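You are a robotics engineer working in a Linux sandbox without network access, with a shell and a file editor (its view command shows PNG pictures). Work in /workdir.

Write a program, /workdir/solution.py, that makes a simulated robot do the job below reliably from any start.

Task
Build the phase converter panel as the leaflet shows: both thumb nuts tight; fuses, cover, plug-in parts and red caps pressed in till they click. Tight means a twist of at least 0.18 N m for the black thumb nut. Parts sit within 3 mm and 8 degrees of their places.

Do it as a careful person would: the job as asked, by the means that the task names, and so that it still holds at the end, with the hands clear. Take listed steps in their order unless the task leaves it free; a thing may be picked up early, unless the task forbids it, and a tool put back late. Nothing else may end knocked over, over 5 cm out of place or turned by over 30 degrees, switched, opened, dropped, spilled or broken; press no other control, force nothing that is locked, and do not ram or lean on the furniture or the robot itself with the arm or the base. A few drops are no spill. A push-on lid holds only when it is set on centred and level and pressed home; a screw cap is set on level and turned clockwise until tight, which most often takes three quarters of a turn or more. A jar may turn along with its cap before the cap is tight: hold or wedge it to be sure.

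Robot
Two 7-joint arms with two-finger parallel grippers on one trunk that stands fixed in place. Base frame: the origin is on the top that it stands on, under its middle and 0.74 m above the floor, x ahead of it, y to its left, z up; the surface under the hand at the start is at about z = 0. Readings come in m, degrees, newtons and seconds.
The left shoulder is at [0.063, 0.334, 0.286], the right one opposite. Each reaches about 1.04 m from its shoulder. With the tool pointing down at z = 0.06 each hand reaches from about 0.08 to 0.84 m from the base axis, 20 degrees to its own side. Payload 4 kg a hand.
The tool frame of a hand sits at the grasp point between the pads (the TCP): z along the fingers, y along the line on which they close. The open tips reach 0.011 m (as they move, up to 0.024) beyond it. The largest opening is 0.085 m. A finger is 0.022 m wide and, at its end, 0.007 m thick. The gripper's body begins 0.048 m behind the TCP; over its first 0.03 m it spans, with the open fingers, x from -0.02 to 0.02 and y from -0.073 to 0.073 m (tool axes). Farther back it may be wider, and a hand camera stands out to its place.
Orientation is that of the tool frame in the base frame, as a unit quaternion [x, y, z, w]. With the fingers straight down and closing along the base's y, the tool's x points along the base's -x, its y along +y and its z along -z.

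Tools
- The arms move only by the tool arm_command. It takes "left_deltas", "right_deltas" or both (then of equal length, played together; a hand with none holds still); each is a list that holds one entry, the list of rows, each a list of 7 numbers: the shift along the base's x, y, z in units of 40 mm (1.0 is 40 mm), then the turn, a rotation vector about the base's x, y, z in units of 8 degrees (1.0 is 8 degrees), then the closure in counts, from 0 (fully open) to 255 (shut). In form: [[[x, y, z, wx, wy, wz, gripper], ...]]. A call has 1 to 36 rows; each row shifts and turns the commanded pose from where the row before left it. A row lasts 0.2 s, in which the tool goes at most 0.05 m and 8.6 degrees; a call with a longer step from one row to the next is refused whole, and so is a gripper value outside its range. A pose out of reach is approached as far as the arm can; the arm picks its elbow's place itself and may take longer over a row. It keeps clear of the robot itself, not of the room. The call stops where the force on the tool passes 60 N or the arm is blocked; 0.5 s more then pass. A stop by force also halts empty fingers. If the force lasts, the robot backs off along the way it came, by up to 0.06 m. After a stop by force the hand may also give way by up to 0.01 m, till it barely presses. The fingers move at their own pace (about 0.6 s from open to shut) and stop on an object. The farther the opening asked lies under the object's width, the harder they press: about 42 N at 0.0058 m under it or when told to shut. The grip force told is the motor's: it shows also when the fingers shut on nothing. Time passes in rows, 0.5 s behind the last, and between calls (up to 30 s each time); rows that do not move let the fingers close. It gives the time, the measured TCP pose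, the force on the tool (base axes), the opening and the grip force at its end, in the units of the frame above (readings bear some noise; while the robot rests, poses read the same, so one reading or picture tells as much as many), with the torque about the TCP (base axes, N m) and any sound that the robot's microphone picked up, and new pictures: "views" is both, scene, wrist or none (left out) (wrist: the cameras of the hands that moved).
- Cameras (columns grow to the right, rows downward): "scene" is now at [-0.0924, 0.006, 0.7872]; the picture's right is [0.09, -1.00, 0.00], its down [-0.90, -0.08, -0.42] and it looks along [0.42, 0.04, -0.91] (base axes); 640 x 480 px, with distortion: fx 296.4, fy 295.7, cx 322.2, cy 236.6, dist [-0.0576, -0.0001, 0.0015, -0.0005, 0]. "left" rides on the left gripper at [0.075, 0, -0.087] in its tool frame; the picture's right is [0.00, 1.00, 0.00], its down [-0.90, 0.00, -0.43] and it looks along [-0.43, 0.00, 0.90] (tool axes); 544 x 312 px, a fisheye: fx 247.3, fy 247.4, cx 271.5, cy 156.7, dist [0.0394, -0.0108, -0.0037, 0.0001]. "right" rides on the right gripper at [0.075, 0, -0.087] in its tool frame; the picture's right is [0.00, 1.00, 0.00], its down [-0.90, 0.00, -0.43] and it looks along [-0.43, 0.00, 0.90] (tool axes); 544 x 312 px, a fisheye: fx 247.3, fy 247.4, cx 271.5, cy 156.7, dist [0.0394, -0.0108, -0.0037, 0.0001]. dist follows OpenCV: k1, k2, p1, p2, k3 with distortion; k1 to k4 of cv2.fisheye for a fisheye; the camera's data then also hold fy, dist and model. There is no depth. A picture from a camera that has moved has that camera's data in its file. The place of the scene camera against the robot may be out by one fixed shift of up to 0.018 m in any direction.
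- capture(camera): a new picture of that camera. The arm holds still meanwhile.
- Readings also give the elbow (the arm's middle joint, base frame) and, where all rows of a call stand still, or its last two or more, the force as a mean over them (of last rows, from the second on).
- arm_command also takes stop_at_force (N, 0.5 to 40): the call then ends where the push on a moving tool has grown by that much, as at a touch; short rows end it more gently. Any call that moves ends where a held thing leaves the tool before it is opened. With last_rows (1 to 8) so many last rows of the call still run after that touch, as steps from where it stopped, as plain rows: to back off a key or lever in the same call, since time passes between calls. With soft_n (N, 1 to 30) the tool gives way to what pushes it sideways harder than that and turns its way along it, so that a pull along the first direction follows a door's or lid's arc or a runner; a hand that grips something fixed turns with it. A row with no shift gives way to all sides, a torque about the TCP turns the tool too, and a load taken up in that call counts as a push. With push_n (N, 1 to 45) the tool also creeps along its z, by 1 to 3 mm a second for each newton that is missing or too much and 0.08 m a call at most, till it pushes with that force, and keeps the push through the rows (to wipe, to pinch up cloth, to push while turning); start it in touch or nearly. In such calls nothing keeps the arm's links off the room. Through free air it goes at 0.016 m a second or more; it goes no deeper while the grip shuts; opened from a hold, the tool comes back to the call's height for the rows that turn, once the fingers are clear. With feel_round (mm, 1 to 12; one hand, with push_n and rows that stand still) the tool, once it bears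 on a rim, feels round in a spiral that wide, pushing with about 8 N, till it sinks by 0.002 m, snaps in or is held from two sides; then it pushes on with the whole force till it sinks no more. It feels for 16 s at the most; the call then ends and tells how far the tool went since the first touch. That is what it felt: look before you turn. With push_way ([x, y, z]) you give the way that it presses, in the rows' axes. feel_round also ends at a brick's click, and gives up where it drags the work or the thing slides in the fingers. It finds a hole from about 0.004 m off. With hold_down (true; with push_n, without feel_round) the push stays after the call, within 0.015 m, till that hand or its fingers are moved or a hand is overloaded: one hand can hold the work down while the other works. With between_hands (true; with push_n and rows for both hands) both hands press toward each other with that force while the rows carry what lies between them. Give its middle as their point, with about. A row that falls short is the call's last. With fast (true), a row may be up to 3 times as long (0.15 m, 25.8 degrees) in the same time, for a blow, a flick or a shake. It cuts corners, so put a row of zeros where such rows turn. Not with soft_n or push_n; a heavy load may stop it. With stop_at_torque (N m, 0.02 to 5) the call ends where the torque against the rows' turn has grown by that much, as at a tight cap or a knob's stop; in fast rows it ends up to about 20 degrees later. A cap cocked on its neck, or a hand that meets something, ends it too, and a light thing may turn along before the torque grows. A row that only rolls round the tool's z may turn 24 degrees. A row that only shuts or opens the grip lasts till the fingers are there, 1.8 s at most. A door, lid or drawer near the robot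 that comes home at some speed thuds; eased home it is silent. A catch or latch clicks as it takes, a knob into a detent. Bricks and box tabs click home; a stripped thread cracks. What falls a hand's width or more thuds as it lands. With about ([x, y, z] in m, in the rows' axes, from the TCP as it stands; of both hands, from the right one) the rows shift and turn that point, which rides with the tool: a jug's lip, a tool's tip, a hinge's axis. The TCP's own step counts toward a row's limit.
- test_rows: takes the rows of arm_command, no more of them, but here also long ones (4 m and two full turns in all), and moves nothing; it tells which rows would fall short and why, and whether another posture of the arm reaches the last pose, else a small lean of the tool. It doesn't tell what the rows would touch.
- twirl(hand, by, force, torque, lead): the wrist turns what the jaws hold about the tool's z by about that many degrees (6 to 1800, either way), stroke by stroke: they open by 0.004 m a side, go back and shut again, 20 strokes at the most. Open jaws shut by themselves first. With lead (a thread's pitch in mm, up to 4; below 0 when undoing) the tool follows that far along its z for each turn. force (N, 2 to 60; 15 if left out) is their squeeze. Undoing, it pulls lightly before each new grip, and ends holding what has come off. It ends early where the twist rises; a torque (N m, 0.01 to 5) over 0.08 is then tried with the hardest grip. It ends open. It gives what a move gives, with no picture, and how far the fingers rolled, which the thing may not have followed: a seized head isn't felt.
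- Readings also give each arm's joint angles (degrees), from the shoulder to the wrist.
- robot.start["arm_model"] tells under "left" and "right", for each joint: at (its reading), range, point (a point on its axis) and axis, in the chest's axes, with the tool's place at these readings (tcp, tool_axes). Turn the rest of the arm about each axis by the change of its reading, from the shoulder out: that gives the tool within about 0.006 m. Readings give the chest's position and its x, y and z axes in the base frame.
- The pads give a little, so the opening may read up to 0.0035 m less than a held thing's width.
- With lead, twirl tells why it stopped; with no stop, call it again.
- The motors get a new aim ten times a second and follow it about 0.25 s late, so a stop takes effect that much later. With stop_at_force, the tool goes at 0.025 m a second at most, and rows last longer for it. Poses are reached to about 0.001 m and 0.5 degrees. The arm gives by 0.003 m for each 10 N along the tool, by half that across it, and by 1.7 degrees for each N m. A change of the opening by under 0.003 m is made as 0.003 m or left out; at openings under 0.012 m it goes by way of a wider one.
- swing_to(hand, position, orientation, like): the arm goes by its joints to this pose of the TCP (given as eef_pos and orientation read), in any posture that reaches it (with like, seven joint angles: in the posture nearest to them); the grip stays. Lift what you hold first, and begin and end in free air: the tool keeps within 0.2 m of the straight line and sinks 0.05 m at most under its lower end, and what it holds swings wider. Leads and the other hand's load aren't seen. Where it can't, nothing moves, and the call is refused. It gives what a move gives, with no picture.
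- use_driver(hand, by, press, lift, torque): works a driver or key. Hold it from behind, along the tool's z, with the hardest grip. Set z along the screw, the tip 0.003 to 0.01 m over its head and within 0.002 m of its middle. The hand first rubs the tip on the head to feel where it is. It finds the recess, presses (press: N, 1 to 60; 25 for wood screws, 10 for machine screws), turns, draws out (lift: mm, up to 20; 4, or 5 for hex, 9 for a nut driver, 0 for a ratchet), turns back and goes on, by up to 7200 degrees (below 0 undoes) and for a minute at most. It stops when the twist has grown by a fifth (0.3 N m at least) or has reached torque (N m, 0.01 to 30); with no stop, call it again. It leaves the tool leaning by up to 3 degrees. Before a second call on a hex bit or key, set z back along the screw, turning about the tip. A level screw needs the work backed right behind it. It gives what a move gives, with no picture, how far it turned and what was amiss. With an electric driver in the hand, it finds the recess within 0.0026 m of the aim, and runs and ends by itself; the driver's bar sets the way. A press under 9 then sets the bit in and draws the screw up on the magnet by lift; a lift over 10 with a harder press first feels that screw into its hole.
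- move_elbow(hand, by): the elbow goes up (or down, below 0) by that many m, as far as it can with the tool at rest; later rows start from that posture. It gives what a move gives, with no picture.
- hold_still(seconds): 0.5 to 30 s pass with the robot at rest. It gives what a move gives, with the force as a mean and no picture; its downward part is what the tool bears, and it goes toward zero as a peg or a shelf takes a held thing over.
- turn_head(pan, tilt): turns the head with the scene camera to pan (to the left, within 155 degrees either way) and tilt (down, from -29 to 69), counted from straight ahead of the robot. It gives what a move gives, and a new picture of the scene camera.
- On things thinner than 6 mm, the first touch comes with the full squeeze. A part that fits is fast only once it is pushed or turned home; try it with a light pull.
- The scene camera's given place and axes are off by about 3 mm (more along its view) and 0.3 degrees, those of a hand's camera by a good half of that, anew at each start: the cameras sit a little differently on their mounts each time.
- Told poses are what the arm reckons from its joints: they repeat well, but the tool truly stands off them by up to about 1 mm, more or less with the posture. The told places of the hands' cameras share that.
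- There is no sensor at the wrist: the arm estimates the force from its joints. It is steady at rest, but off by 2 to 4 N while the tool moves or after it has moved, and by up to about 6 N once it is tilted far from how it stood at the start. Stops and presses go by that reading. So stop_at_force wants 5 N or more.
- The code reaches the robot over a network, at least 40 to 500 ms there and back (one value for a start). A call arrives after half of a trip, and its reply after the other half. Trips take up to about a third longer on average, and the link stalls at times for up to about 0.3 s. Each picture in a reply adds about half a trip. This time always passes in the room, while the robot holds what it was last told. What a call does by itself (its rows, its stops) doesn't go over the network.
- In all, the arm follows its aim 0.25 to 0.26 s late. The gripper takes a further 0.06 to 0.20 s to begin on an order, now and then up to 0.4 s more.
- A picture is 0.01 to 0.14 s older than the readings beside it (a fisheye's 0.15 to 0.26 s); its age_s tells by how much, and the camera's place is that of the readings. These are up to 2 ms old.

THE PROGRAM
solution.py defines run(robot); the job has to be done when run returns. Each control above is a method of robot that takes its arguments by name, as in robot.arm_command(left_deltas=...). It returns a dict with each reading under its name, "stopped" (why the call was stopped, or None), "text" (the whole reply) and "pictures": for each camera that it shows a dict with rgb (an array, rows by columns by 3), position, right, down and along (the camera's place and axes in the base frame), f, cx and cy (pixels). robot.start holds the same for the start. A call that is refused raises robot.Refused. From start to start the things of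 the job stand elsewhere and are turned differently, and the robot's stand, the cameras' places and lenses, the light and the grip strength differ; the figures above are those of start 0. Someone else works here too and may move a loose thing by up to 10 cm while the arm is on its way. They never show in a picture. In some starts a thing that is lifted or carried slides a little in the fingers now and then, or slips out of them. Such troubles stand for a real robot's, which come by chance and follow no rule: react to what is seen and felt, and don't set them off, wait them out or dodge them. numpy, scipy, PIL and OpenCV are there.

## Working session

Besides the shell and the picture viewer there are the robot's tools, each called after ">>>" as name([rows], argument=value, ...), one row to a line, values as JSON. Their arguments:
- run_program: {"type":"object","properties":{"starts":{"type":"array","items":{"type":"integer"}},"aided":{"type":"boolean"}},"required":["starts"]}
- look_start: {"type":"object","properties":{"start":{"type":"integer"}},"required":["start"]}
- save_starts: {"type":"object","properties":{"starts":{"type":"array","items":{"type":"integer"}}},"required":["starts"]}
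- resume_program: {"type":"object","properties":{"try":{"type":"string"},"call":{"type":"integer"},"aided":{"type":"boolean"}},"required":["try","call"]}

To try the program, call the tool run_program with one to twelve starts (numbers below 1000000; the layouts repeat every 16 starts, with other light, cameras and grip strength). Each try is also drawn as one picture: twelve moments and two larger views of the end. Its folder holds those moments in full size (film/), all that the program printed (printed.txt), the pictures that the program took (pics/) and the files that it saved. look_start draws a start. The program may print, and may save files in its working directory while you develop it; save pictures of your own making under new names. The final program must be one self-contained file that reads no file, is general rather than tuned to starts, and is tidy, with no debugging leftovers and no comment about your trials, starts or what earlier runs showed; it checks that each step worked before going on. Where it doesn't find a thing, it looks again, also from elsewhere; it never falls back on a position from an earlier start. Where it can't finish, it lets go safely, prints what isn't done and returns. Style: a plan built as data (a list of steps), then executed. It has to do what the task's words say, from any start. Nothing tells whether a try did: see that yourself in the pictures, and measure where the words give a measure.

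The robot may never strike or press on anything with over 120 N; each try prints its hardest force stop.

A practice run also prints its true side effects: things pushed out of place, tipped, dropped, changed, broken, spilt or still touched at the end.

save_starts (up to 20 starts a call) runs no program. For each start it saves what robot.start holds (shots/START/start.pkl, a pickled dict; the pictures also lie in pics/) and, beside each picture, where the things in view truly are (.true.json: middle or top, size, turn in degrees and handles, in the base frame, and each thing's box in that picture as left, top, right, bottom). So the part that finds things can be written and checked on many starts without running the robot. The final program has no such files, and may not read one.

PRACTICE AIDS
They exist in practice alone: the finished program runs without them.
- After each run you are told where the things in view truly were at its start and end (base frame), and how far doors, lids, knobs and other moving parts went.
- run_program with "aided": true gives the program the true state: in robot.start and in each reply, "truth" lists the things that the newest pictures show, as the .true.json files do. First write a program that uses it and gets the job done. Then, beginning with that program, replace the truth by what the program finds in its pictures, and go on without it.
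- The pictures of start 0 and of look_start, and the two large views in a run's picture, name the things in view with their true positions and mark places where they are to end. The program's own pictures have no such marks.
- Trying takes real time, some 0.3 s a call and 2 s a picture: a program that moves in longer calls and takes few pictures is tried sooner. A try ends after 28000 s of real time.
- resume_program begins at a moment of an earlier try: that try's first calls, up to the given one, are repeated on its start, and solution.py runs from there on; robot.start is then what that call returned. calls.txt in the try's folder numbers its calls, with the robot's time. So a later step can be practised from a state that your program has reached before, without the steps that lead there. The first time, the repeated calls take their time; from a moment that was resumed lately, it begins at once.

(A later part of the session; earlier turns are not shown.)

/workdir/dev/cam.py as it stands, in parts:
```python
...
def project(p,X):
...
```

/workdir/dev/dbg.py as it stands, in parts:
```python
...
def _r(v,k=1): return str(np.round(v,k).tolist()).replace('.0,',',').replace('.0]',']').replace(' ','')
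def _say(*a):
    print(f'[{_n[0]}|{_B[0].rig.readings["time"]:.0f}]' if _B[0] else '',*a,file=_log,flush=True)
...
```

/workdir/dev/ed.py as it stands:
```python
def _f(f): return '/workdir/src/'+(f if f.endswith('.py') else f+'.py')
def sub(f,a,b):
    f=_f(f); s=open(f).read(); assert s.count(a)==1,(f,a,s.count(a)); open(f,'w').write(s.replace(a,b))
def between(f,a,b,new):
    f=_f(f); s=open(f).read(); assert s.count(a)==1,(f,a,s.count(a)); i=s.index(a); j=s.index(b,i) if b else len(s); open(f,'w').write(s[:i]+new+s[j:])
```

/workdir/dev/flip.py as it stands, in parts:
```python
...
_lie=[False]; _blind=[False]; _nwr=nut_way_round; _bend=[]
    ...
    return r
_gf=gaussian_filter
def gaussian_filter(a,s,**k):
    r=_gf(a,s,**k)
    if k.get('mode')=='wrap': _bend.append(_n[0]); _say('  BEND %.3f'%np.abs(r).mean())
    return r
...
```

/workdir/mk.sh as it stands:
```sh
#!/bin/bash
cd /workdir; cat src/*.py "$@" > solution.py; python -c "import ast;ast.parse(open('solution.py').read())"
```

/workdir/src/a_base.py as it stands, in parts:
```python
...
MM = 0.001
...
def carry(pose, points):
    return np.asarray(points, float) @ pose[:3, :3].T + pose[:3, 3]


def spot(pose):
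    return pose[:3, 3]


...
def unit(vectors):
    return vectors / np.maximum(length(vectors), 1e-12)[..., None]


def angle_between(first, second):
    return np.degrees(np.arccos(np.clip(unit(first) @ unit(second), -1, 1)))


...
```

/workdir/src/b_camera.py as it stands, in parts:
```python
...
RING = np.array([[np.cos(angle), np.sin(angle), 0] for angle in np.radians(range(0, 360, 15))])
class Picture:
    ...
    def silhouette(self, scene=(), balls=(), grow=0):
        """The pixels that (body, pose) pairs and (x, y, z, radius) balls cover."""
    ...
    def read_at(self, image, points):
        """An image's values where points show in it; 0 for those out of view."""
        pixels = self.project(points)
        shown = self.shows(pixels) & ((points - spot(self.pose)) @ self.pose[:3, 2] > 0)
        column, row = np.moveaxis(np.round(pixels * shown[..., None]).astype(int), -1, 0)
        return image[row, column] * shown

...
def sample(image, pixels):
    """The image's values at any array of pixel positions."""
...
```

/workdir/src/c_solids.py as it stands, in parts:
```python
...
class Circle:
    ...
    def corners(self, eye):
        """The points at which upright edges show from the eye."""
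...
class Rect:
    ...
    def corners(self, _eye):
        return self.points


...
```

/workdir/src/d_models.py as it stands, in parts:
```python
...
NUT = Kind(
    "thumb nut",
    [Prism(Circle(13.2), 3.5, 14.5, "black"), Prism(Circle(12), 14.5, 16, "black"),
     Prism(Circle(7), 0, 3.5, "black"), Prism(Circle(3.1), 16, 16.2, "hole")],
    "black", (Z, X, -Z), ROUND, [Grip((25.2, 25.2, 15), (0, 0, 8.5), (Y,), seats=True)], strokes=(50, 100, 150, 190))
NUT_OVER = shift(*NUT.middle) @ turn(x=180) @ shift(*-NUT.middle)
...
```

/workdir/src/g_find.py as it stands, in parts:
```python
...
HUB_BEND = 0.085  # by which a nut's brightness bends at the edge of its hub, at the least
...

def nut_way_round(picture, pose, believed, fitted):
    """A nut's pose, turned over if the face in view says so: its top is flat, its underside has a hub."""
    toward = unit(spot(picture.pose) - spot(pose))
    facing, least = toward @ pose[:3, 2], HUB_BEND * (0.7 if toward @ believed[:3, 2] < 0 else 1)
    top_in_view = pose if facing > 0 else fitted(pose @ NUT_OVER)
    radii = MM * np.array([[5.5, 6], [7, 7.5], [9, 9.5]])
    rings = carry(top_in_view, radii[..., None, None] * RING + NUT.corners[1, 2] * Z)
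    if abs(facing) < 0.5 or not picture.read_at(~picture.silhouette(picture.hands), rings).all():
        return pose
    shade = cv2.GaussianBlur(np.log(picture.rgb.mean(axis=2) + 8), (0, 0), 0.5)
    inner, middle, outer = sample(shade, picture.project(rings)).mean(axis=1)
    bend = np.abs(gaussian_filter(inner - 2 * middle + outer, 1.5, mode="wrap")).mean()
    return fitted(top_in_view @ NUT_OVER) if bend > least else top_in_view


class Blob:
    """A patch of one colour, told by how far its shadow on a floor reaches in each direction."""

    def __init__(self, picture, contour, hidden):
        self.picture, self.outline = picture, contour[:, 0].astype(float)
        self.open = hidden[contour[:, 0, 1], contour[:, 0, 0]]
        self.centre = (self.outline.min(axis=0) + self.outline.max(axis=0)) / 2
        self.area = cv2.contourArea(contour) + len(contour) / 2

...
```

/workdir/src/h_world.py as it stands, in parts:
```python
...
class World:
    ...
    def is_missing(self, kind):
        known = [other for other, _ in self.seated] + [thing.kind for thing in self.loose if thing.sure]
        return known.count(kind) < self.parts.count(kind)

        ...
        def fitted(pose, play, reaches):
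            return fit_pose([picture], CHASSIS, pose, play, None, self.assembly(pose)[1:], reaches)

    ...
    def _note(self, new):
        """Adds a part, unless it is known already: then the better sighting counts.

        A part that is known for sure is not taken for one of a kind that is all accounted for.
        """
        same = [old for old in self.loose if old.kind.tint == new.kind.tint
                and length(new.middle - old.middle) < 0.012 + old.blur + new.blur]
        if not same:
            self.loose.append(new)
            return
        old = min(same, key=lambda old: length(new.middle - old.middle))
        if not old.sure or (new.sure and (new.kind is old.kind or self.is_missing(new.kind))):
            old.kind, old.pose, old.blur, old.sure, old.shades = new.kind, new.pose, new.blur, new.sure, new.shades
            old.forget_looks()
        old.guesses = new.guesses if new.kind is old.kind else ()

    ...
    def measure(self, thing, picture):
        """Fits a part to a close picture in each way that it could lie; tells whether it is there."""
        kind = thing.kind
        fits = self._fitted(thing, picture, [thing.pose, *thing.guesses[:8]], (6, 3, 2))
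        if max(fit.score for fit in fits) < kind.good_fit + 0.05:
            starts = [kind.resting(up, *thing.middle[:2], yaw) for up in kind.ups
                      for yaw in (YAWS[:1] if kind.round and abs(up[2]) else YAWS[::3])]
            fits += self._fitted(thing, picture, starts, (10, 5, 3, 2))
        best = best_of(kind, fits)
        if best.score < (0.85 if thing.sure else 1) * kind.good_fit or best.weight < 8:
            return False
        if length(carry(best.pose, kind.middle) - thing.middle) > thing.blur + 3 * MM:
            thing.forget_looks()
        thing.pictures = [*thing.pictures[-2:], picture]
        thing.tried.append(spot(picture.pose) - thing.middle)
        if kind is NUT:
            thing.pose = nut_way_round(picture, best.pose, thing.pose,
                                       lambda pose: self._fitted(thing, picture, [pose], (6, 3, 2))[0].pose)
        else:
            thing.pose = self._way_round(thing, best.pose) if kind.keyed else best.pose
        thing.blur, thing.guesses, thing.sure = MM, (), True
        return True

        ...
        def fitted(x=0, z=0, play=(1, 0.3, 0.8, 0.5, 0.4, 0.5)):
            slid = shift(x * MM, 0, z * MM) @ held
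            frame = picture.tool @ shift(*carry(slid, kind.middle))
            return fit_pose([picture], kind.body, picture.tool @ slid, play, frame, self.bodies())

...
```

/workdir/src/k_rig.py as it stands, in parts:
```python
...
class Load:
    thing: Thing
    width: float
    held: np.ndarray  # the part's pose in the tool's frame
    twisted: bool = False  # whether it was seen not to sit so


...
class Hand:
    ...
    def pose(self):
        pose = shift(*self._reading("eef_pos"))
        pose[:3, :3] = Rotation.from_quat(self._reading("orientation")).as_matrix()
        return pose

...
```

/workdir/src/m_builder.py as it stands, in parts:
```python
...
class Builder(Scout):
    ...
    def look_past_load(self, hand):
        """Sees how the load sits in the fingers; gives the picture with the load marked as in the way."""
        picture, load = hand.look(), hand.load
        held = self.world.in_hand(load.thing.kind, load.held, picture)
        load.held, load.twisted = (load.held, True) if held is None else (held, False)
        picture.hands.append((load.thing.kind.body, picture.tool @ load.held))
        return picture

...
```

```bash
cd /workdir; grep -v "path\|NUTFACE\| took" runs/033_start234/log.txt | awk -F'[[|]' '$2>=470' | cut -c1-190
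```

```text
[470|1238]  travel left [485,-273,128] lean 42 q [-43,52,0,75,-57,36,90] cost 0.0
[474|1255]   measure True thumb nut [484,-357,13] up[1, 0, 0] z-90 moved [0,0,0] best 0.83/55 of 6 doubts 0 []
[474|1255]  plan thumb nut ('left', 30, '0.0', 'thumb nut [355,495,13] up[1, 0, 0] z150') 3.5s
[478|1266]   down False d[-0.2,-0.1,0.1] r[-0.1,0,0.1] F -0.2
[480|1269]  travel left [397,471,129] lean 30 q [8,37,0,98,19,70,-153] cost 2.5
[483|1283]    ! swing_to stopped (left hand): the held thing left the tool; the commanded pose is now the measured one thud 
[483|1283] ## Trying again: the thumb nut slipped out of the fingers.
[483|1283]  search [425,227,214]
[483|1283]  travel left [425,209,190] lean 22 q [-33,26,0,101,20,67,-133] cost 7.3
[486|1287]  travel left [465,250,205] lean 0 q [-11,20,0,102,0,58,-41] cost 6.6
[488|1294]  travel left [403,267,205] lean 0 q [-10,13,0,113,0,55,-130] cost 6.9
[490|1300]   see +thumb nut [418,353,8] up[0, 0, 1] z-55
[490|1300]  plan thumb nut ('left', 15, '3.3', 'thumb nut [345,480,8] up[0, 0, 1] z-69') 9.9s
[490|1300]  travel left [434,337,129] lean 15 q [-7,30,0,105,11,57,-149] cost 3.3
[492|1313]   BEND 0.211
[492|1313] ## FLIPPED
[492|1313]   measure True thumb nut [418,354,8] up[0, 0, 1] z-44 moved [0.5,0.5,0] best 0.89/49 of 11 doubts 0 []
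[492|1313]  plan thumb nut ('left', 15, '4.1', 'thumb nut [345,480,8] up[0, 0, 1] z103') 8.2s
[496|1329]   down False d[-0.2,0.5,0.1] r[0,0.2,-0.1] F -0.1
[498|1331]  travel left [351,458,129] lean 15 q [9,19,0,126,24,39,-115] cost 0.4
[501|1336]   in hand thumb nut 0.70 best 0.74/51 d[-0.7,0.4,-0.1] r[0,0.1,-0]
[504|1342]    ! arm_command stopped in row 4 (left hand): TOUCHi None 
[504|1342]   down True d[-0.6,-0.3,4] r[0.1,-0.1,0.1] F -0.9
[507|1346]  plan thumb nut ('left', 0, '1.0', 'seat') 0.3s
[507|1346]  travel left [345,480,127] lean 0 q [-3,22,39,124,-21,40,-54] cost 1.0
[510|1352]   BEND 0.187
[510|1352] ## FLIPPED
[510|1352]   measure True thumb nut [344,480,8] up[0, 0, 1] z-53 moved [-0,-0,-0] best 0.86/68 of 11 doubts 0 []
[510|1352]  plan thumb nut ('left', 0, '1.0', 'seat') 0.2s
[510|1352]  travel left [344,480,127] lean 0 q [58,22,-39,124,21,40,-100] cost 1.0
[512|1358]   BEND 0.214
[512|1358] ## FLIPPED
[512|1358]   measure True thumb nut [344,480,8] up[0, 0, 1] z-59 moved [-0.1,-0.1,0] best 0.84/68 of 3 doubts 0 []
[512|1358]  plan thumb nut ('left', 0, '1.0', 'seat') 0.2s
[516|1366]   down False d[0.1,-0.4,-0.4] r[0.2,0.1,0] F 2.1
[518|1368]  travel left [311,-54,176] lean 0 q [-57,28,0,96,0,57,-72] cost 0.0
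[522|1376]   in hand thumb nut 0.66 best 0.66/56 d[0,0.3,1.1] r[-0,0.1,0]
[522|1376]   chassis 0.75/1032 d[-0.2,0.3,0] r[0,0,-0]
[522|1376]   see +white con [420,-72,22] up[-1, 0, 0] z98
[525|1380]   down False d[0.2,-0,-0.3] r[-0,0,0.2] F -0.5
[526|1382]   touch False d[0.2,0.2,-0.4] r[-0,0,0.2] [-56,32,-1,99,0,49,-72]
[526|1382]   entered True d[0.2,0.2,-4.4] r[-0,0,0.2] [-56,32,-1,99,0,49,-72]
[526|1382] ## Trying again: the thumb nut slides down its stud, so it is upside down.
[527|1383]  travel left [350,470,128] lean 0 q [56,22,-39,124,21,40,108] cost 1.0
[531|1396]   in hand thumb nut 0.81 best 0.81/47 d[-0.8,0,-0.6] r[-0,-0.2,-0]
[534|1402]    ! arm_command stopped in row 4 (left hand): TOUCHi None 
[534|1402]   down True d[-0.3,-0.3,3.7] r[-0.2,-0,0.2] F 1.6
[537|1406]  plan thumb nut ('left', 48, '0.7', 'thumb nut [345,-180,13] up[1, 0, 0] z-30') 13.6s
[537|1406]  travel left [265,519,126] lean 48 q [89,33,0,133,-52,56,-15] cost 0.7
[542|1431]   BEND 0.077
[542|1431]   measure True thumb nut [347,471,8] up[0, 0, 1] z-130 moved [-0,0,0] best 0.79/61 of 9 doubts 0 []
[542|1431]  plan thumb nut ('left', 0, '1.0', 'seat') 0.4s
[542|1431]  travel left [347,471,127] lean 0 q [-5,22,39,125,-21,40,-101] cost 1.0
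[547|1441]   BEND 0.204
[547|1441]   measure True thumb nut [350,469,8] up[0, 0, -1] z122 moved [3.3,-2.4,0] best 0.88/66 of 2 doubts 0 []
[547|1441]  plan thumb nut ('left', 48, '0.7', 'thumb nut [345,-180,13] up[0, 0, 1] z-30') 12.3s
[547|1441]  travel left [266,518,126] lean 48 q [89,33,0,133,-52,56,-15] cost 0.7
[552|1463]   measure True thumb nut [350,470,8] up[0, 0, -1] z-6 moved [-0.5,0.6,0] best 0.82/61 of 2 doubts 0 []
[552|1463]  plan thumb nut ('left', 48, '0.7', 'thumb nut [345,-180,13] up[0, 0, 1] z-30') 5.8s
[556|1477]   down False d[0.2,-0.5,0.3] r[-0.1,0.2,-0.1] F -0.3
[558|1480]  travel left [271,-137,128] lean 42 q [-85,33,0,121,-88,-33,41] cost 0.0
[561|1489]    REFUSED swing_to the robot refused a call: it found no way there; nothing moved [82,10,-7,109,-120,-49,84] [0.271,-0.137,0.347]
[564|1496]   in hand thumb nut 0.79 best 0.79/51 d[0.1,0.1,-0.3] r[0.1,-0.3,-0.1]
[567|1503]    ! arm_command stopped in row 6 (left hand): TOUCHi None 
[567|1503]   down True d[0.2,0.1,4.1] r[-0.4,-0.3,0.4] F 1.8
[570|1507]  plan thumb nut ('right', 42, '2.2', 'thumb nut [405,-335,8] up[0, 0, 1] z-39') 1.1s
[570|1507]  travel left [116,645,380] lean 0 q [80,1,-0,92,0,87,-90] cost 0.0
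[574|1523]  travel right [420,-223,128] lean 42 q [-11,49,20,86,9,82,-147] cost 2.2
[578|1539]   measure True thumb nut [347,-185,13] up[1, 0, 0] z151 moved [0,0,0] best 0.77/56 of 6 doubts 0 []
[578|1539]  plan thumb nut ('left', 42, '0.8', 'thumb nut [350,470,8] up[0, 0, 1] z53') 0.8s
[578|1539]  travel right [116,-645,380] lean 0 q [-80,1,0,92,0,87,90] cost 0.0
[580|1553]  travel left [271,-143,128] lean 42 q [-67,36,-26,120,-87,-48,43] cost 0.8
[585|1568]   measure True thumb nut [346,-184,13] up[1, 0, 0] z150 moved [-0.9,0.8,0] best 0.74/55 of 1 doubts 0 []
[585|1568]  plan thumb nut ('left', 42, '0.0', 'thumb nut [350,470,8] up[0, 0, 1] z84') 0.7s
[589|1577]   down False d[0.1,-0.1,0.4] r[-0,-0.1,0.2] F -0.2
[591|1580]  travel left [265,519,127] lean 48 q [89,33,0,133,-52,56,-15] cost 0.7
[592|1584]    REFUSED swing_to the robot refused a call: it found no way there; nothing moved [27,20,-20,115,-93,-3,34] [0.477,-0.077,0.244]
[593|1587]    REFUSED swing_to the robot refused a call: it found no way there; nothing moved [-9,28,-9,124,-69,49,-14] [0.432,0.113,0.176]
[597|1597]   in hand thumb nut 0.50 best 0.50/51 d[-0.9,-0.1,-0.7] r[-0,0,0]
[600|1605]    ! arm_command stopped in row 6 (left hand): TOUCHi None 
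[600|1605]   down True d[0.1,-0.4,3.2] r[0.1,-0.3,-0] F 1.8
[603|1609]  plan thumb nut ('left', 0, '1.0', 'seat') 0.5s
[603|1609]  travel left [350,470,127] lean 0 q [-5,22,39,124,-21,40,-101] cost 1.0
[609|1620]   BEND 0.164
[609|1620]   measure True thumb nut [351,469,8] up[0, 0, -1] z147 moved [0.4,-0.2,-0] best 0.85/68 of 7 doubts 0 []
[609|1620]  plan thumb nut ('left', 48, '0.7', 'thumb nut [340,-175,13] up[0, 0, 1] z-30') 11.6s
[609|1620]  travel left [266,518,126] lean 48 q [89,33,0,133,-52,56,-15] cost 0.7
[614|1641]   measure True thumb nut [351,470,8] up[0, 0, -1] z147 moved [-0.2,0.2,0.1] best 0.85/60 of 2 doubts 0 []
[614|1641]  plan thumb nut ('left', 48, '0.7', 'thumb nut [340,-175,13] up[0, 0, 1] z-30') 4.7s
[618|1654]   down False d[-0,-0.4,0.3] r[-0.1,0.1,-0.1] F -1.1
[620|1657]  travel left [266,-132,128] lean 42 q [-86,32,0,122,-88,-34,40] cost 0.6
[623|1667]    REFUSED swing_to the robot refused a call: it found no way there; nothing moved [83,9,-6,110,-121,-49,83] [0.266,-0.132,0.347]
[626|1673]   in hand thumb nut 0.78 best 0.78/52 d[0.2,0.1,-0.3] r[0.2,-0.3,-0.2]
[629|1681]   down False d[-0.2,-0.5,4.2] r[-0.2,-0.3,0.1] F 5.6
[632|1685]  plan thumb nut ('right', 42, '1.6', 'thumb nut [405,-335,8] up[0, 0, 1] z-93') 1.1s
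[632|1685]  travel left [116,645,380] lean 0 q [80,1,-0,92,0,87,-90] cost 0.0
[638|1700]  travel right [415,-218,128] lean 42 q [-11,48,20,87,9,82,-147] cost 1.6
[641|1714]   measure True thumb nut [342,-180,13] up[1, 0, 0] z151 moved [0,0,0] best 0.79/56 of 6 doubts 0 []
[641|1714]  plan thumb nut ('left', 42, '0.8', 'thumb nut [350,470,8] up[0, 0, 1] z44') 0.9s
[641|1714]  travel right [116,-645,380] lean 0 q [-80,1,0,92,0,87,90] cost 0.0
[643|1729]  travel left [266,-138,128] lean 42 q [-67,35,-26,121,-87,-49,42] cost 0.8
[650|1746]   measure True thumb nut [341,-179,13] up[1, 0, 0] z151 moved [-0.8,0.5,-0] best 0.78/53 of 1 doubts 0 []
[650|1746]  plan thumb nut ('left', 42, '0.8', 'thumb nut [350,470,8] up[0, 0, 1] z-46') 0.6s
[654|1755]   down False d[0.1,0,-0.1] r[-0.2,-0.1,-0] F -0.5
[656|1758]  travel left [265,519,127] lean 48 q [89,33,0,133,-52,56,-15] cost 0.7
[657|1761]    REFUSED swing_to the robot refused a call: it found no way there; nothing moved [26,20,-27,116,-90,-5,34] [0.436,-0.11,0.25]
[658|1764]    REFUSED swing_to the robot refused a call: it found no way there; nothing moved [-9,27,-20,125,-64,47,-13] [0.368,0.057,0.189]
[662|1775]   in hand thumb nut 0.53 best 0.53/51 d[-1.1,0,-0.8] r[0,-0,-0]
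[665|1783]    ! arm_command stopped in row 6 (left hand): TOUCHi None 
[665|1783]   down True d[0.2,-0.7,3] r[-0,-0.3,-0] F 0.8
[668|1787]  plan thumb nut ('left', 0, '1.0', 'seat') 0.4s
[668|1787]  travel left [350,470,127] lean 0 q [-5,22,39,124,-21,40,-101] cost 1.0
[674|1798]   BEND 0.179
[674|1798]   measure True thumb nut [351,469,8] up[0, 0, -1] z154 moved [0.4,-0.2,-0] best 0.88/68 of 8 doubts 0 []
[674|1798]  plan thumb nut ('left', 48, '0.7', 'thumb nut [340,-175,13] up[0, 0, 1] z-30') 10.7s
[674|1798]  travel left [267,518,126] lean 48 q [89,33,0,133,-52,56,-15] cost 0.7
[679|1818]   measure True thumb nut [351,469,8] up[0, 0, -1] z162 moved [-0.7,0.4,0] best 0.86/60 of 2 doubts 0 []
[679|1818]  plan thumb nut ('left', 48, '0.7', 'thumb nut [340,-175,13] up[0, 0, 1] z-30') 9.9s
[683|1837]   down False d[0.1,-0.3,0.2] r[-0.2,0.3,-0] F -1.1
[685|1840]  travel left [266,-132,127] lean 42 q [-86,32,0,122,-88,-34,40] cost 0.6
[686|1842]    ! swing_to stopped (left hand): the held thing left the tool; the commanded pose is now the measured one thud 
[686|1842] ## Trying again: the thumb nut slipped out of the fingers.
[686|1842]  search [342,504,131]
[686|1842]  travel left [342,485,190] lean 22 q [8,9,0,127,31,46,-104] cost 7.7
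[689|1849]  travel left [381,527,205] lean 0 q [31,16,0,108,0,56,1] cost 6.7
[691|1856]  travel left [302,527,205] lean 0 q [39,8,0,118,0,53,-111] cost 6.7
[693|1864]  travel left [342,458,205] lean 0 q [25,8,0,119,0,53,115] cost 7.5
[696|1878] ## ASKEW thumb nut 0.62/104 [202,473,13] tilt 55 []
[696|1878]  plan thumb nut None 6.9s
[696|1878]  travel left [230,473,142] lean 0 q [40,5,0,139,0,36,40] cost 6.4
[698|1892]   measure True thumb nut [202,473,14] up[0, 0, -1] z-9 moved [-0.4,0.4,2] best 0.59/37 of 20 doubts 0 []
[698|1892] ## COAX thumb nut None
[698|1892]  plan thumb nut None 14.6s
[698|1892]  plan clamp str ('right', 15, '2.1', 'clamp str [430,-345,4] up[0, 0, 1] z112') 4.6s
[698|1892]  travel left [116,645,380] lean 0 q [80,1,-0,92,0,87,-90] cost 0.0
[699|1919]  travel right [168,251,127] lean 15 q [92,40,-23,89,26,41,152] cost 2.1
[704|1931]   measure True clamp str [177,376,16] up[0, 0, 1] z-76 moved [-0,1.3,0.2] best 0.68/238 of 3 doubts 0 []
[704|1931] ## COAX thumb nut None
[704|1931]  plan thumb nut None 13.7s
[704|1931]  plan clamp str ('right', 15, '2.4', 'clamp str [430,-345,4] up[0, 0, 1] z-30') 3.1s
[708|1954]   down False d[0.3,-0.2,-0] r[0.1,0,0.1] F -0.1
[710|1958]  travel right [493,-455,127] lean 15 q [-22,38,0,89,10,65,32] cost 0.0
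[715|1971]   in hand clamp str 0.94 best 0.94/91 d[0.1,0.4,-0.6] r[0.4,0.3,0.2]
[718|1978]    ! arm_command stopped in row 4 (right hand): TOUCH None 
[718|1978]   down True d[0.4,0.5,5.2] r[-0.1,-0,0] F 1.8
[721|1981] ## Stopped, because no way was found with the thumb nut. Not done: screw the second thumb nut tight.
[721|1981]  travel right [116,-645,380] lean 0 q [-80,1,0,92,0,87,90] cost 0.0
```

View /workdir/runs/033_start234/film.png

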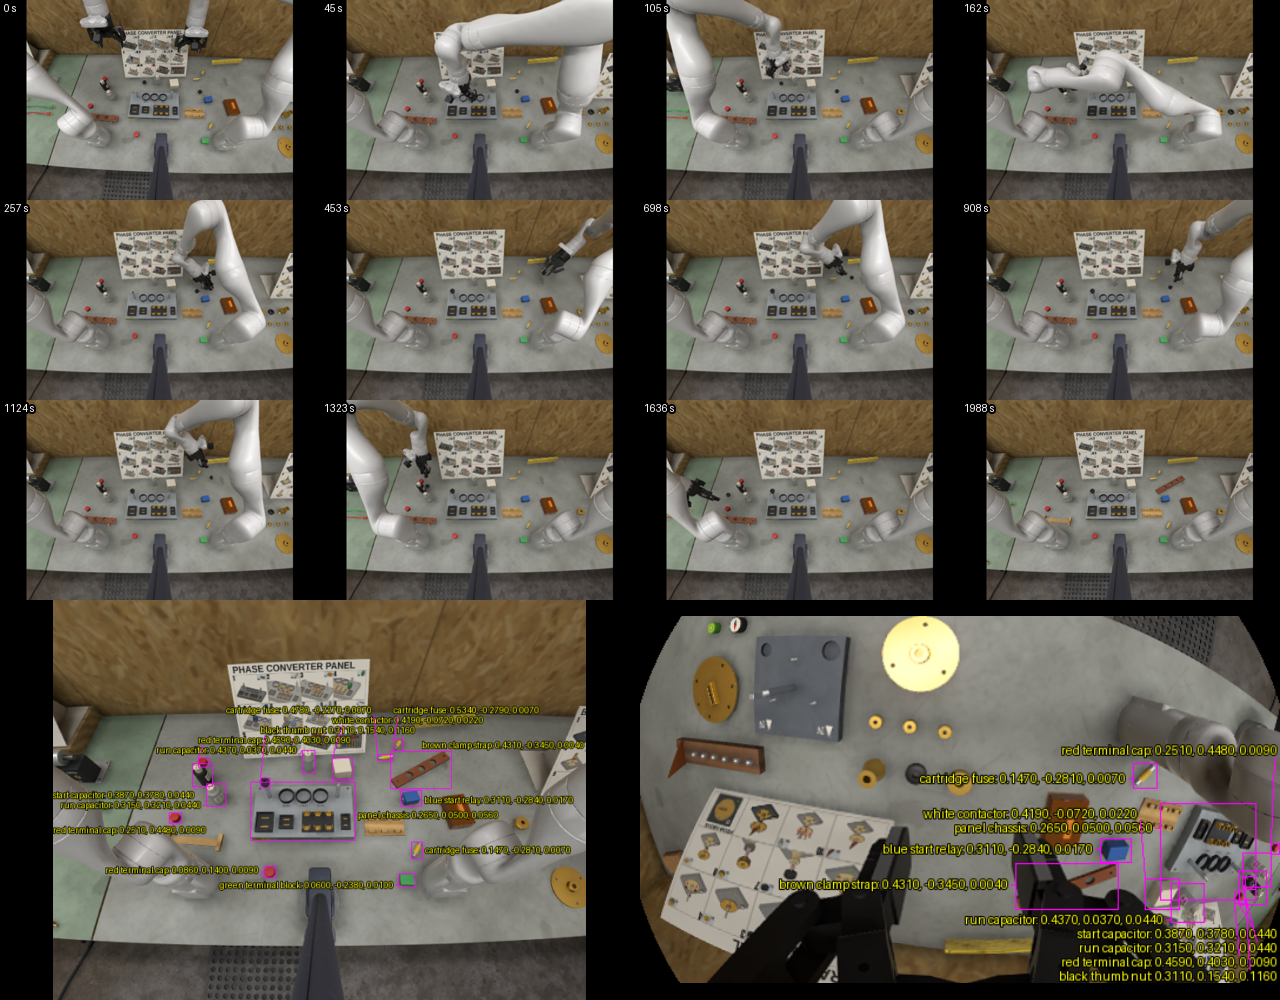

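```bash
cd /workdir/dev; python - <<'E'
from ed import *
between('g_find.py','def nut_way_round','class Blob','''def nut_as_believed(pose, believed):
    """A nut's outline hardly tells which way round it lies, so that is taken over from what was believed."""
    return pose @ NUT_OVER if angle_between(pose[:3, 2], believed[:3, 2]) > 135 else pose


def nut_way_round(picture, pose, fitted):
    """A nut's pose, turned over if the face in view says so: its top is flat, its underside has a hub."""
    facing = unit(spot(picture.pose) - spot(pose)) @ pose[:3, 2]
    top_in_view = fitted(pose if facing > 0 else pose @ NUT_OVER)
    radii = MM * np.array([[5.5, 6], [7, 7.5], [9, 9.5]])
    rings = carry(top_in_view, radii[..., None, None] * RING + NUT.corners[1, 2] * Z)
    if abs(facing) < 0.5 or not picture.read_at(~picture.silhouette(picture.hands), rings).all():
        return fitted(pose)
    shade = cv2.GaussianBlur(np.log(picture.rgb.mean(axis=2) + 8), (0, 0), 0.5)
    inner, middle, outer = sample(shade, picture.project(rings)).mean(axis=1)
    bend = np.abs(gaussian_filter(inner - 2 * middle + outer, 1.5, mode="wrap")).mean()
    return fitted(top_in_view @ NUT_OVER) if bend > HUB_BEND * (1 if facing > 0 else 0.6) else top_in_view


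''')
sub('h_world.py','nut_way_round(picture, best.pose, thing.pose,','nut_way_round(picture, nut_as_believed(best.pose, thing.pose),')
sub('h_world.py','''        if not old.sure or (new.sure and (new.kind is old.kind or self.is_missing(new.kind))):
''','''        if old.sure and old.kind is NUT:
            new.pose = nut_as_believed(new.pose, old.pose)
        if not old.sure or (new.sure and (new.kind is old.kind or self.is_missing(new.kind))):
''')
sub('k_rig.py','twisted: bool','askew: bool')
s=open('/workdir/src/m_builder.py').read().replace('load.twisted','load.askew'); open('/workdir/src/m_builder.py','w').write(s)
s=open('flip.py').read()
a=s.index('def nut_way_round'); b=s.index('_gf=gaussian')
s=s[:a]+'''def nut_way_round(picture,pose,fitted):
    n=len(_bend); r=_nwr(picture,pose,fitted); honest=r
    if _lie[0]:
        if abs(r[2,2])>.9 and len(_bend)>n:
            r=fitted(r@NUT_OVER)
            if r[2,2]>.9:
                _say('## FLIPPED')
                if not _blind[0]: _lie[0]=False; r=honest
        else: r=fitted(pose)
    _say('  NUTFACE',_r(pose[:3,2],2),'->',_r(honest[:3,2],2),'lie' if _lie[0] else '')
    return r
'''+s[b:]
open('flip.py','w').write(s)
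E
cd ..; grep -n "def angle_between" -A4 src/a_base.py; grep "in hand" runs/033_start*/log.txt | grep False; sed -n '/def in_hand/,/def see_askew/p' src/h_world.py
```

```text
80:def angle_between(first, second):
81-    return np.degrees(np.arccos(np.clip(unit(first) @ unit(second), -1, 1)))
82-
83-
84-def bearing(vector):
runs/033_start234/log.txt:[356|952]   in hand thumb nut 0.28 best 0.59/50 False
    def in_hand(self, kind, held, picture):
        """How a part sits in the fingers now, or None if it has turned past recognition between their pads."""
        def fitted(x=0, z=0, play=(1, 0.3, 0.8, 0.5, 0.4, 0.5)):
            slid = shift(x * MM, 0, z * MM) @ held
            frame = picture.tool @ shift(*carry(slid, kind.middle))
            return fit_pose([picture], kind.body, picture.tool @ slid, play, frame, self.bodies())

        fit = fitted()
        if fit.score < 0.75:
            others = [fitted(x, z) for x in (-10, -5, 0, 5, 10) for z in (0, 4, 8)]
            others += [fitted(play=(3, 0.3, 3, 0.5, 6, 0.5))] * (fit.score < 0.4)
            best = max(others, key=lambda other: other.score)
            if best.score > max(0.6, fit.score + max(0.15, 8 / (best.weight + 1))):
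                fit = best
        if fit.score > 0.4:
            return inverse(picture.tool) @ fit.pose
        return held if fit.score > 0.3 or fit.weight < 20 else None

    def see_askew(self, kind, place, pictures):
```

```bash
cd /workdir; ls -d runs/*/pics 2>/dev/null | head -50; du -sh runs shots; df -h /workdir | tail -1; nproc
```

```text
runs/002_start3/pics
310M	runs
61M	shots
/dev/vda        252G  1.8G   80G   3% /
2
```

```bash
cd /workdir/dev; python - <<'E'
from ed import *
sub('h_world.py','''        fit = fitted()
        if fit.score < 0.75:''','''        fit = best = fitted()
        if fit.score < 0.75:''')
sub('h_world.py','''        return held if fit.score > 0.3 or fit.weight < 20 else None
''','''        return None if fit.score < 0.3 and best.score < 0.5 and fit.weight > 20 else held
''')
E
cd ..; awk 'length>120' src/*.py; ./mk.sh dev/dbg.py dev/flip.py
```

```text
(no output)
```

>>> run_program(starts=[234,236,232,233])

```text
start 234: the program ran to its end; ended at 750 s after 271 calls; force stops 0; side effects: none; picture: runs/034_start234/film.png
truly, at the start (base frame, m): panel chassis middle [0.265, 0.05, 0.056], turned -90.0 degrees; run capacitor middle [0.437, 0.037, 0.044], turned 9.0 degrees; start capacitor middle [0.387, 0.378, 0.044], turned 7.0 degrees; run capacitor middle [0.315, 0.321, 0.044], turned -41.0 degrees; brown clamp strap middle [0.177, 0.375, 0.016], turned -94.0 degrees; red terminal cap middle [0.251, 0.448, 0.009], turned 42.0 degrees; red terminal cap middle [0.459, 0.403, 0.009], turned -156.0 degrees; red terminal cap middle [0.086, 0.14, 0.009], turned 90.0 degrees; black thumb nut middle [0.437, 0.125, 0.008], turned 171.0 degrees; black thumb nut middle [0.374, -0.243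, 0.008], turned 74.0 degrees; white contactor middle [0.419, -0.072, 0.022], turned -164.0 degrees; blue start relay middle [0.311, -0.284, 0.017], turned -165.0 degrees; green terminal block middle [0.06, -0.238, 0.01], turned 105.0 degrees; cartridge fuse middle [0.147, -0.281, 0.007], turned -123.0 degrees; cartridge fuse middle [0.534, -0.279, 0.007], turned -120.0 degrees; cartridge fuse middle [0.478, -0.227, 0.007], turned -171.0 degrees
truly, at the end (base frame, m): panel chassis middle [0.265, 0.05, 0.056], turned -90.0 degrees; run capacitor middle [0.437, 0.037, 0.044], turned 9.0 degrees; start capacitor middle [0.387, 0.378, 0.044], turned 7.0 degrees; run capacitor middle [0.315, 0.321, 0.044], turned -41.0 degrees; brown clamp strap middle [0.177, 0.375, 0.016], turned -94.0 degrees; red terminal cap middle [0.251, 0.448, 0.009], turned 42.0 degrees; red terminal cap middle [0.459, 0.403, 0.009], turned -156.0 degrees; red terminal cap middle [0.086, 0.14, 0.009], turned 90.0 degrees; black thumb nut middle [0.311, 0.154, 0.116], turned -17.0 degrees; black thumb nut middle [0.311, -0.054, 0.116], turned -62.0 degrees; white contactor middle [0.419, -0.072, 0.022], turned -164.0 degrees; blue start relay middle [0.311, -0.284, 0.017], turned -165.0 degrees; green terminal block middle [0.06, -0.238, 0.01], turned 105.0 degrees; cartridge fuse middle [0.147, -0.281, 0.007], turned -123.0 degrees; cartridge fuse middle [0.534, -0.279, 0.007], turned -120.0 degrees; cartridge fuse middle [0.478, -0.227, 0.007], turned -171.0 degrees
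seated 2, 36 pictures, 700s real, cpu 62s
[198] Trying again: the thumb nut slides down its stud, so it is upside down.

start 236: the program ran to its end; ended at 1145 s after 340 calls; force stops 0; side effects: none; picture: runs/034_start236/film.png
truly, at the start (base frame, m): panel chassis middle [0.315, -0.1, 0.056], turned -90.0 degrees; run capacitor middle [0.468, -0.131, 0.044], turned 63.0 degrees; start capacitor middle [0.453, -0.065, 0.044], turned 83.0 degrees; run capacitor middle [0.409, 0.189, 0.044], turned 78.0 degrees; brown clamp strap middle [0.268, 0.186, 0.016], turned -114.0 degrees; red terminal cap middle [0.536, 0.208, 0.009], turned 5.0 degrees; red terminal cap middle [0.426, 0.125, 0.009], turned 151.0 degrees; red terminal cap middle [0.463, 0.066, 0.009], turned 159.0 degrees; black thumb nut middle [0.466, -0.323, 0.008], turned -161.0 degrees; black thumb nut middle [0.086, -0.256, 0.008], turned 95.0 degrees; white contactor middle [0.488, -0.394, 0.022], turned 55.0 degrees; blue start relay middle [0.409, -0.482, 0.017], turned 14.0 degrees; green terminal block middle [0.48, -0.21, 0.01], turned -76.0 degrees; cartridge fuse middle [0.176, -0.058, 0.007], turned -44.0 degrees; cartridge fuse middle [0.288, -0.502, 0.007], turned 116.0 degrees; cartridge fuse middle [0.285, -0.396, 0.011], turned -58.0 degrees
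truly, at the end (base frame, m): panel chassis middle [0.316, -0.099, 0.056], turned -90.0 degrees; run capacitor middle [0.468, -0.131, 0.044], turned 63.0 degrees; start capacitor middle [0.453, -0.065, 0.044], turned 83.0 degrees; run capacitor middle [0.409, 0.189, 0.044], turned 78.0 degrees; brown clamp strap middle [0.268, 0.186, 0.016], turned -114.0 degrees; red terminal cap middle [0.536, 0.208, 0.009], turned 5.0 degrees; red terminal cap middle [0.426, 0.125, 0.009], turned 151.0 degrees; red terminal cap middle [0.463, 0.066, 0.009], turned 159.0 degrees; black thumb nut middle [0.362, 0.005, 0.116], turned 54.0 degrees; black thumb nut middle [0.362, -0.203, 0.116], turned -178.0 degrees; white contactor middle [0.488, -0.394, 0.022], turned 55.0 degrees; blue start relay middle [0.409, -0.482, 0.017], turned 14.0 degrees; green terminal block middle [0.48, -0.21, 0.01], turned -76.0 degrees; cartridge fuse middle [0.176, -0.058, 0.007], turned -44.0 degrees; cartridge fuse middle [0.288, -0.502, 0.007], turned 116.0 degrees; cartridge fuse middle [0.285, -0.396, 0.011], turned -58.0 degrees
seated 2, 42 pictures, 1029s real, cpu 156s
[260] Trying again: the thumb nut slides down its stud, so it is upside down.

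start 232: the program ran to its end; ended at 968 s after 298 calls; force stops 0; side effects: none; picture: runs/034_start232/film.png
truly, at the start (base frame, m): panel chassis middle [0.322, -0.001, 0.056], turned -89.0 degrees; run capacitor middle [0.539, 0.387, 0.044], turned 123.0 degrees; start capacitor middle [0.512, 0.197, 0.044], turned -24.0 degrees; run capacitor middle [0.347, 0.442, 0.044], turned -90.0 degrees; brown clamp strap middle [0.328, 0.286, 0.016], turned -82.0 degrees; red terminal cap middle [0.057, 0.136, 0.009], turned -26.0 degrees; red terminal cap middle [0.203, 0.055, 0.009], turned -96.0 degrees; red terminal cap middle [0.467, 0.291, 0.009], turned -21.0 degrees; black thumb nut middle [0.471, -0.145, 0.008], turned 176.0 degrees; black thumb nut middle [0.447, -0.207, 0.008], turned 14.0 degrees; white contactor middle [0.474, -0.487, 0.022], turned -8.0 degrees; blue start relay middle [0.498, -0.041, 0.017], turned -22.0 degrees; green terminal block middle [0.41, -0.302, 0.01], turned 147.0 degrees; cartridge fuse middle [0.14, 0.013, 0.007], turned 166.0 degrees; cartridge fuse middle [0.367, -0.214, 0.007], turned 30.0 degrees; cartridge fuse middle [0.327, -0.352, 0.007], turned -116.0 degrees
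truly, at the end (base frame, m): panel chassis middle [0.322, -0.001, 0.056], turned -89.0 degrees; run capacitor middle [0.539, 0.387, 0.044], turned 123.0 degrees; start capacitor middle [0.512, 0.197, 0.044], turned -24.0 degrees; run capacitor middle [0.347, 0.442, 0.044], turned -90.0 degrees; brown clamp strap middle [0.328, 0.286, 0.016], turned -82.0 degrees; red terminal cap middle [0.057, 0.136, 0.009], turned -26.0 degrees; red terminal cap middle [0.203, 0.055, 0.009], turned -96.0 degrees; red terminal cap middle [0.467, 0.291, 0.009], turned -21.0 degrees; black thumb nut middle [0.367, 0.104, 0.116], turned -142.0 degrees; black thumb nut middle [0.369, -0.104, 0.116], turned -165.0 degrees; white contactor middle [0.474, -0.487, 0.022], turned -8.0 degrees; blue start relay middle [0.498, -0.041, 0.017], turned -22.0 degrees; green terminal block middle [0.41, -0.302, 0.01], turned 147.0 degrees; cartridge fuse middle [0.14, 0.013, 0.007], turned 166.0 degrees; cartridge fuse middle [0.367, -0.214, 0.007], turned 30.0 degrees; cartridge fuse middle [0.327, -0.352, 0.007], turned -116.0 degrees
seated 2, 37 pictures, 884s real, cpu 116s
[218] Trying again: the thumb nut slides down its stud, so it is upside down.

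start 233: the program ran to its end; ended at 1167 s after 443 calls; force stops 0; side effects: none; picture: runs/034_start233/film.png
truly, at the start (base frame, m): panel chassis middle [0.181, 0.017, 0.056], turned -82.0 degrees; run capacitor middle [0.393, 0.33, 0.044], turned 136.0 degrees; start capacitor middle [0.21, 0.225, 0.044], turned 43.0 degrees; run capacitor middle [0.478, 0.298, 0.044], turned -97.0 degrees; brown clamp strap middle [0.285, 0.31, 0.016], turned -90.0 degrees; red terminal cap middle [0.416, 0.233, 0.009], turned -147.0 degrees; red terminal cap middle [0.436, 0.104, 0.009], turned 155.0 degrees; red terminal cap middle [0.355, 0.463, 0.009], turned -88.0 degrees; black thumb nut middle [0.434, -0.026, 0.008], turned -17.0 degrees; black thumb nut middle [0.439, -0.096, 0.008], turned -8.0 degrees; white contactor middle [0.35, 0.049, 0.022], turned 140.0 degrees; blue start relay middle [0.15, -0.235, 0.017], turned 14.0 degrees; green terminal block middle [0.16, -0.4, 0.01], turned -157.0 degrees; cartridge fuse middle [0.354, -0.046, 0.007], turned 124.0 degrees; cartridge fuse middle [0.487, -0.31, 0.007], turned 137.0 degrees; cartridge fuse middle [0.405, -0.235, 0.007], turned -19.0 degrees
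truly, at the end (base frame, m): panel chassis middle [0.181, 0.017, 0.056], turned -82.0 degrees; run capacitor middle [0.393, 0.33, 0.044], turned 136.0 degrees; start capacitor middle [0.21, 0.225, 0.044], turned 43.0 degrees; run capacitor middle [0.478, 0.298, 0.044], turned -97.0 degrees; brown clamp strap middle [0.285, 0.31, 0.016], turned -90.0 degrees; red terminal cap middle [0.416, 0.233, 0.009], turned -147.0 degrees; red terminal cap middle [0.436, 0.104, 0.009], turned 155.0 degrees; red terminal cap middle [0.355, 0.463, 0.009], turned -88.0 degrees; black thumb nut middle [0.213, 0.127, 0.116], turned -10.0 degrees; black thumb nut middle [0.24, -0.079, 0.116], turned 163.0 degrees; white contactor middle [0.35, 0.049, 0.022], turned 140.0 degrees; blue start relay middle [0.15, -0.235, 0.017], turned 14.0 degrees; green terminal block middle [0.16, -0.4, 0.01], turned -157.0 degrees; cartridge fuse middle [0.354, -0.046, 0.007], turned 124.0 degrees; cartridge fuse middle [0.487, -0.31, 0.007], turned 137.0 degrees; cartridge fuse middle [0.405, -0.235, 0.007], turned -19.0 degrees
seated 2, 73 pictures, 1052s real, cpu 110s
[280] Trying again: the thumb nut slides down its stud, so it is upside down.
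[410] Trying again: the thumb nut is not fast in its place.
```

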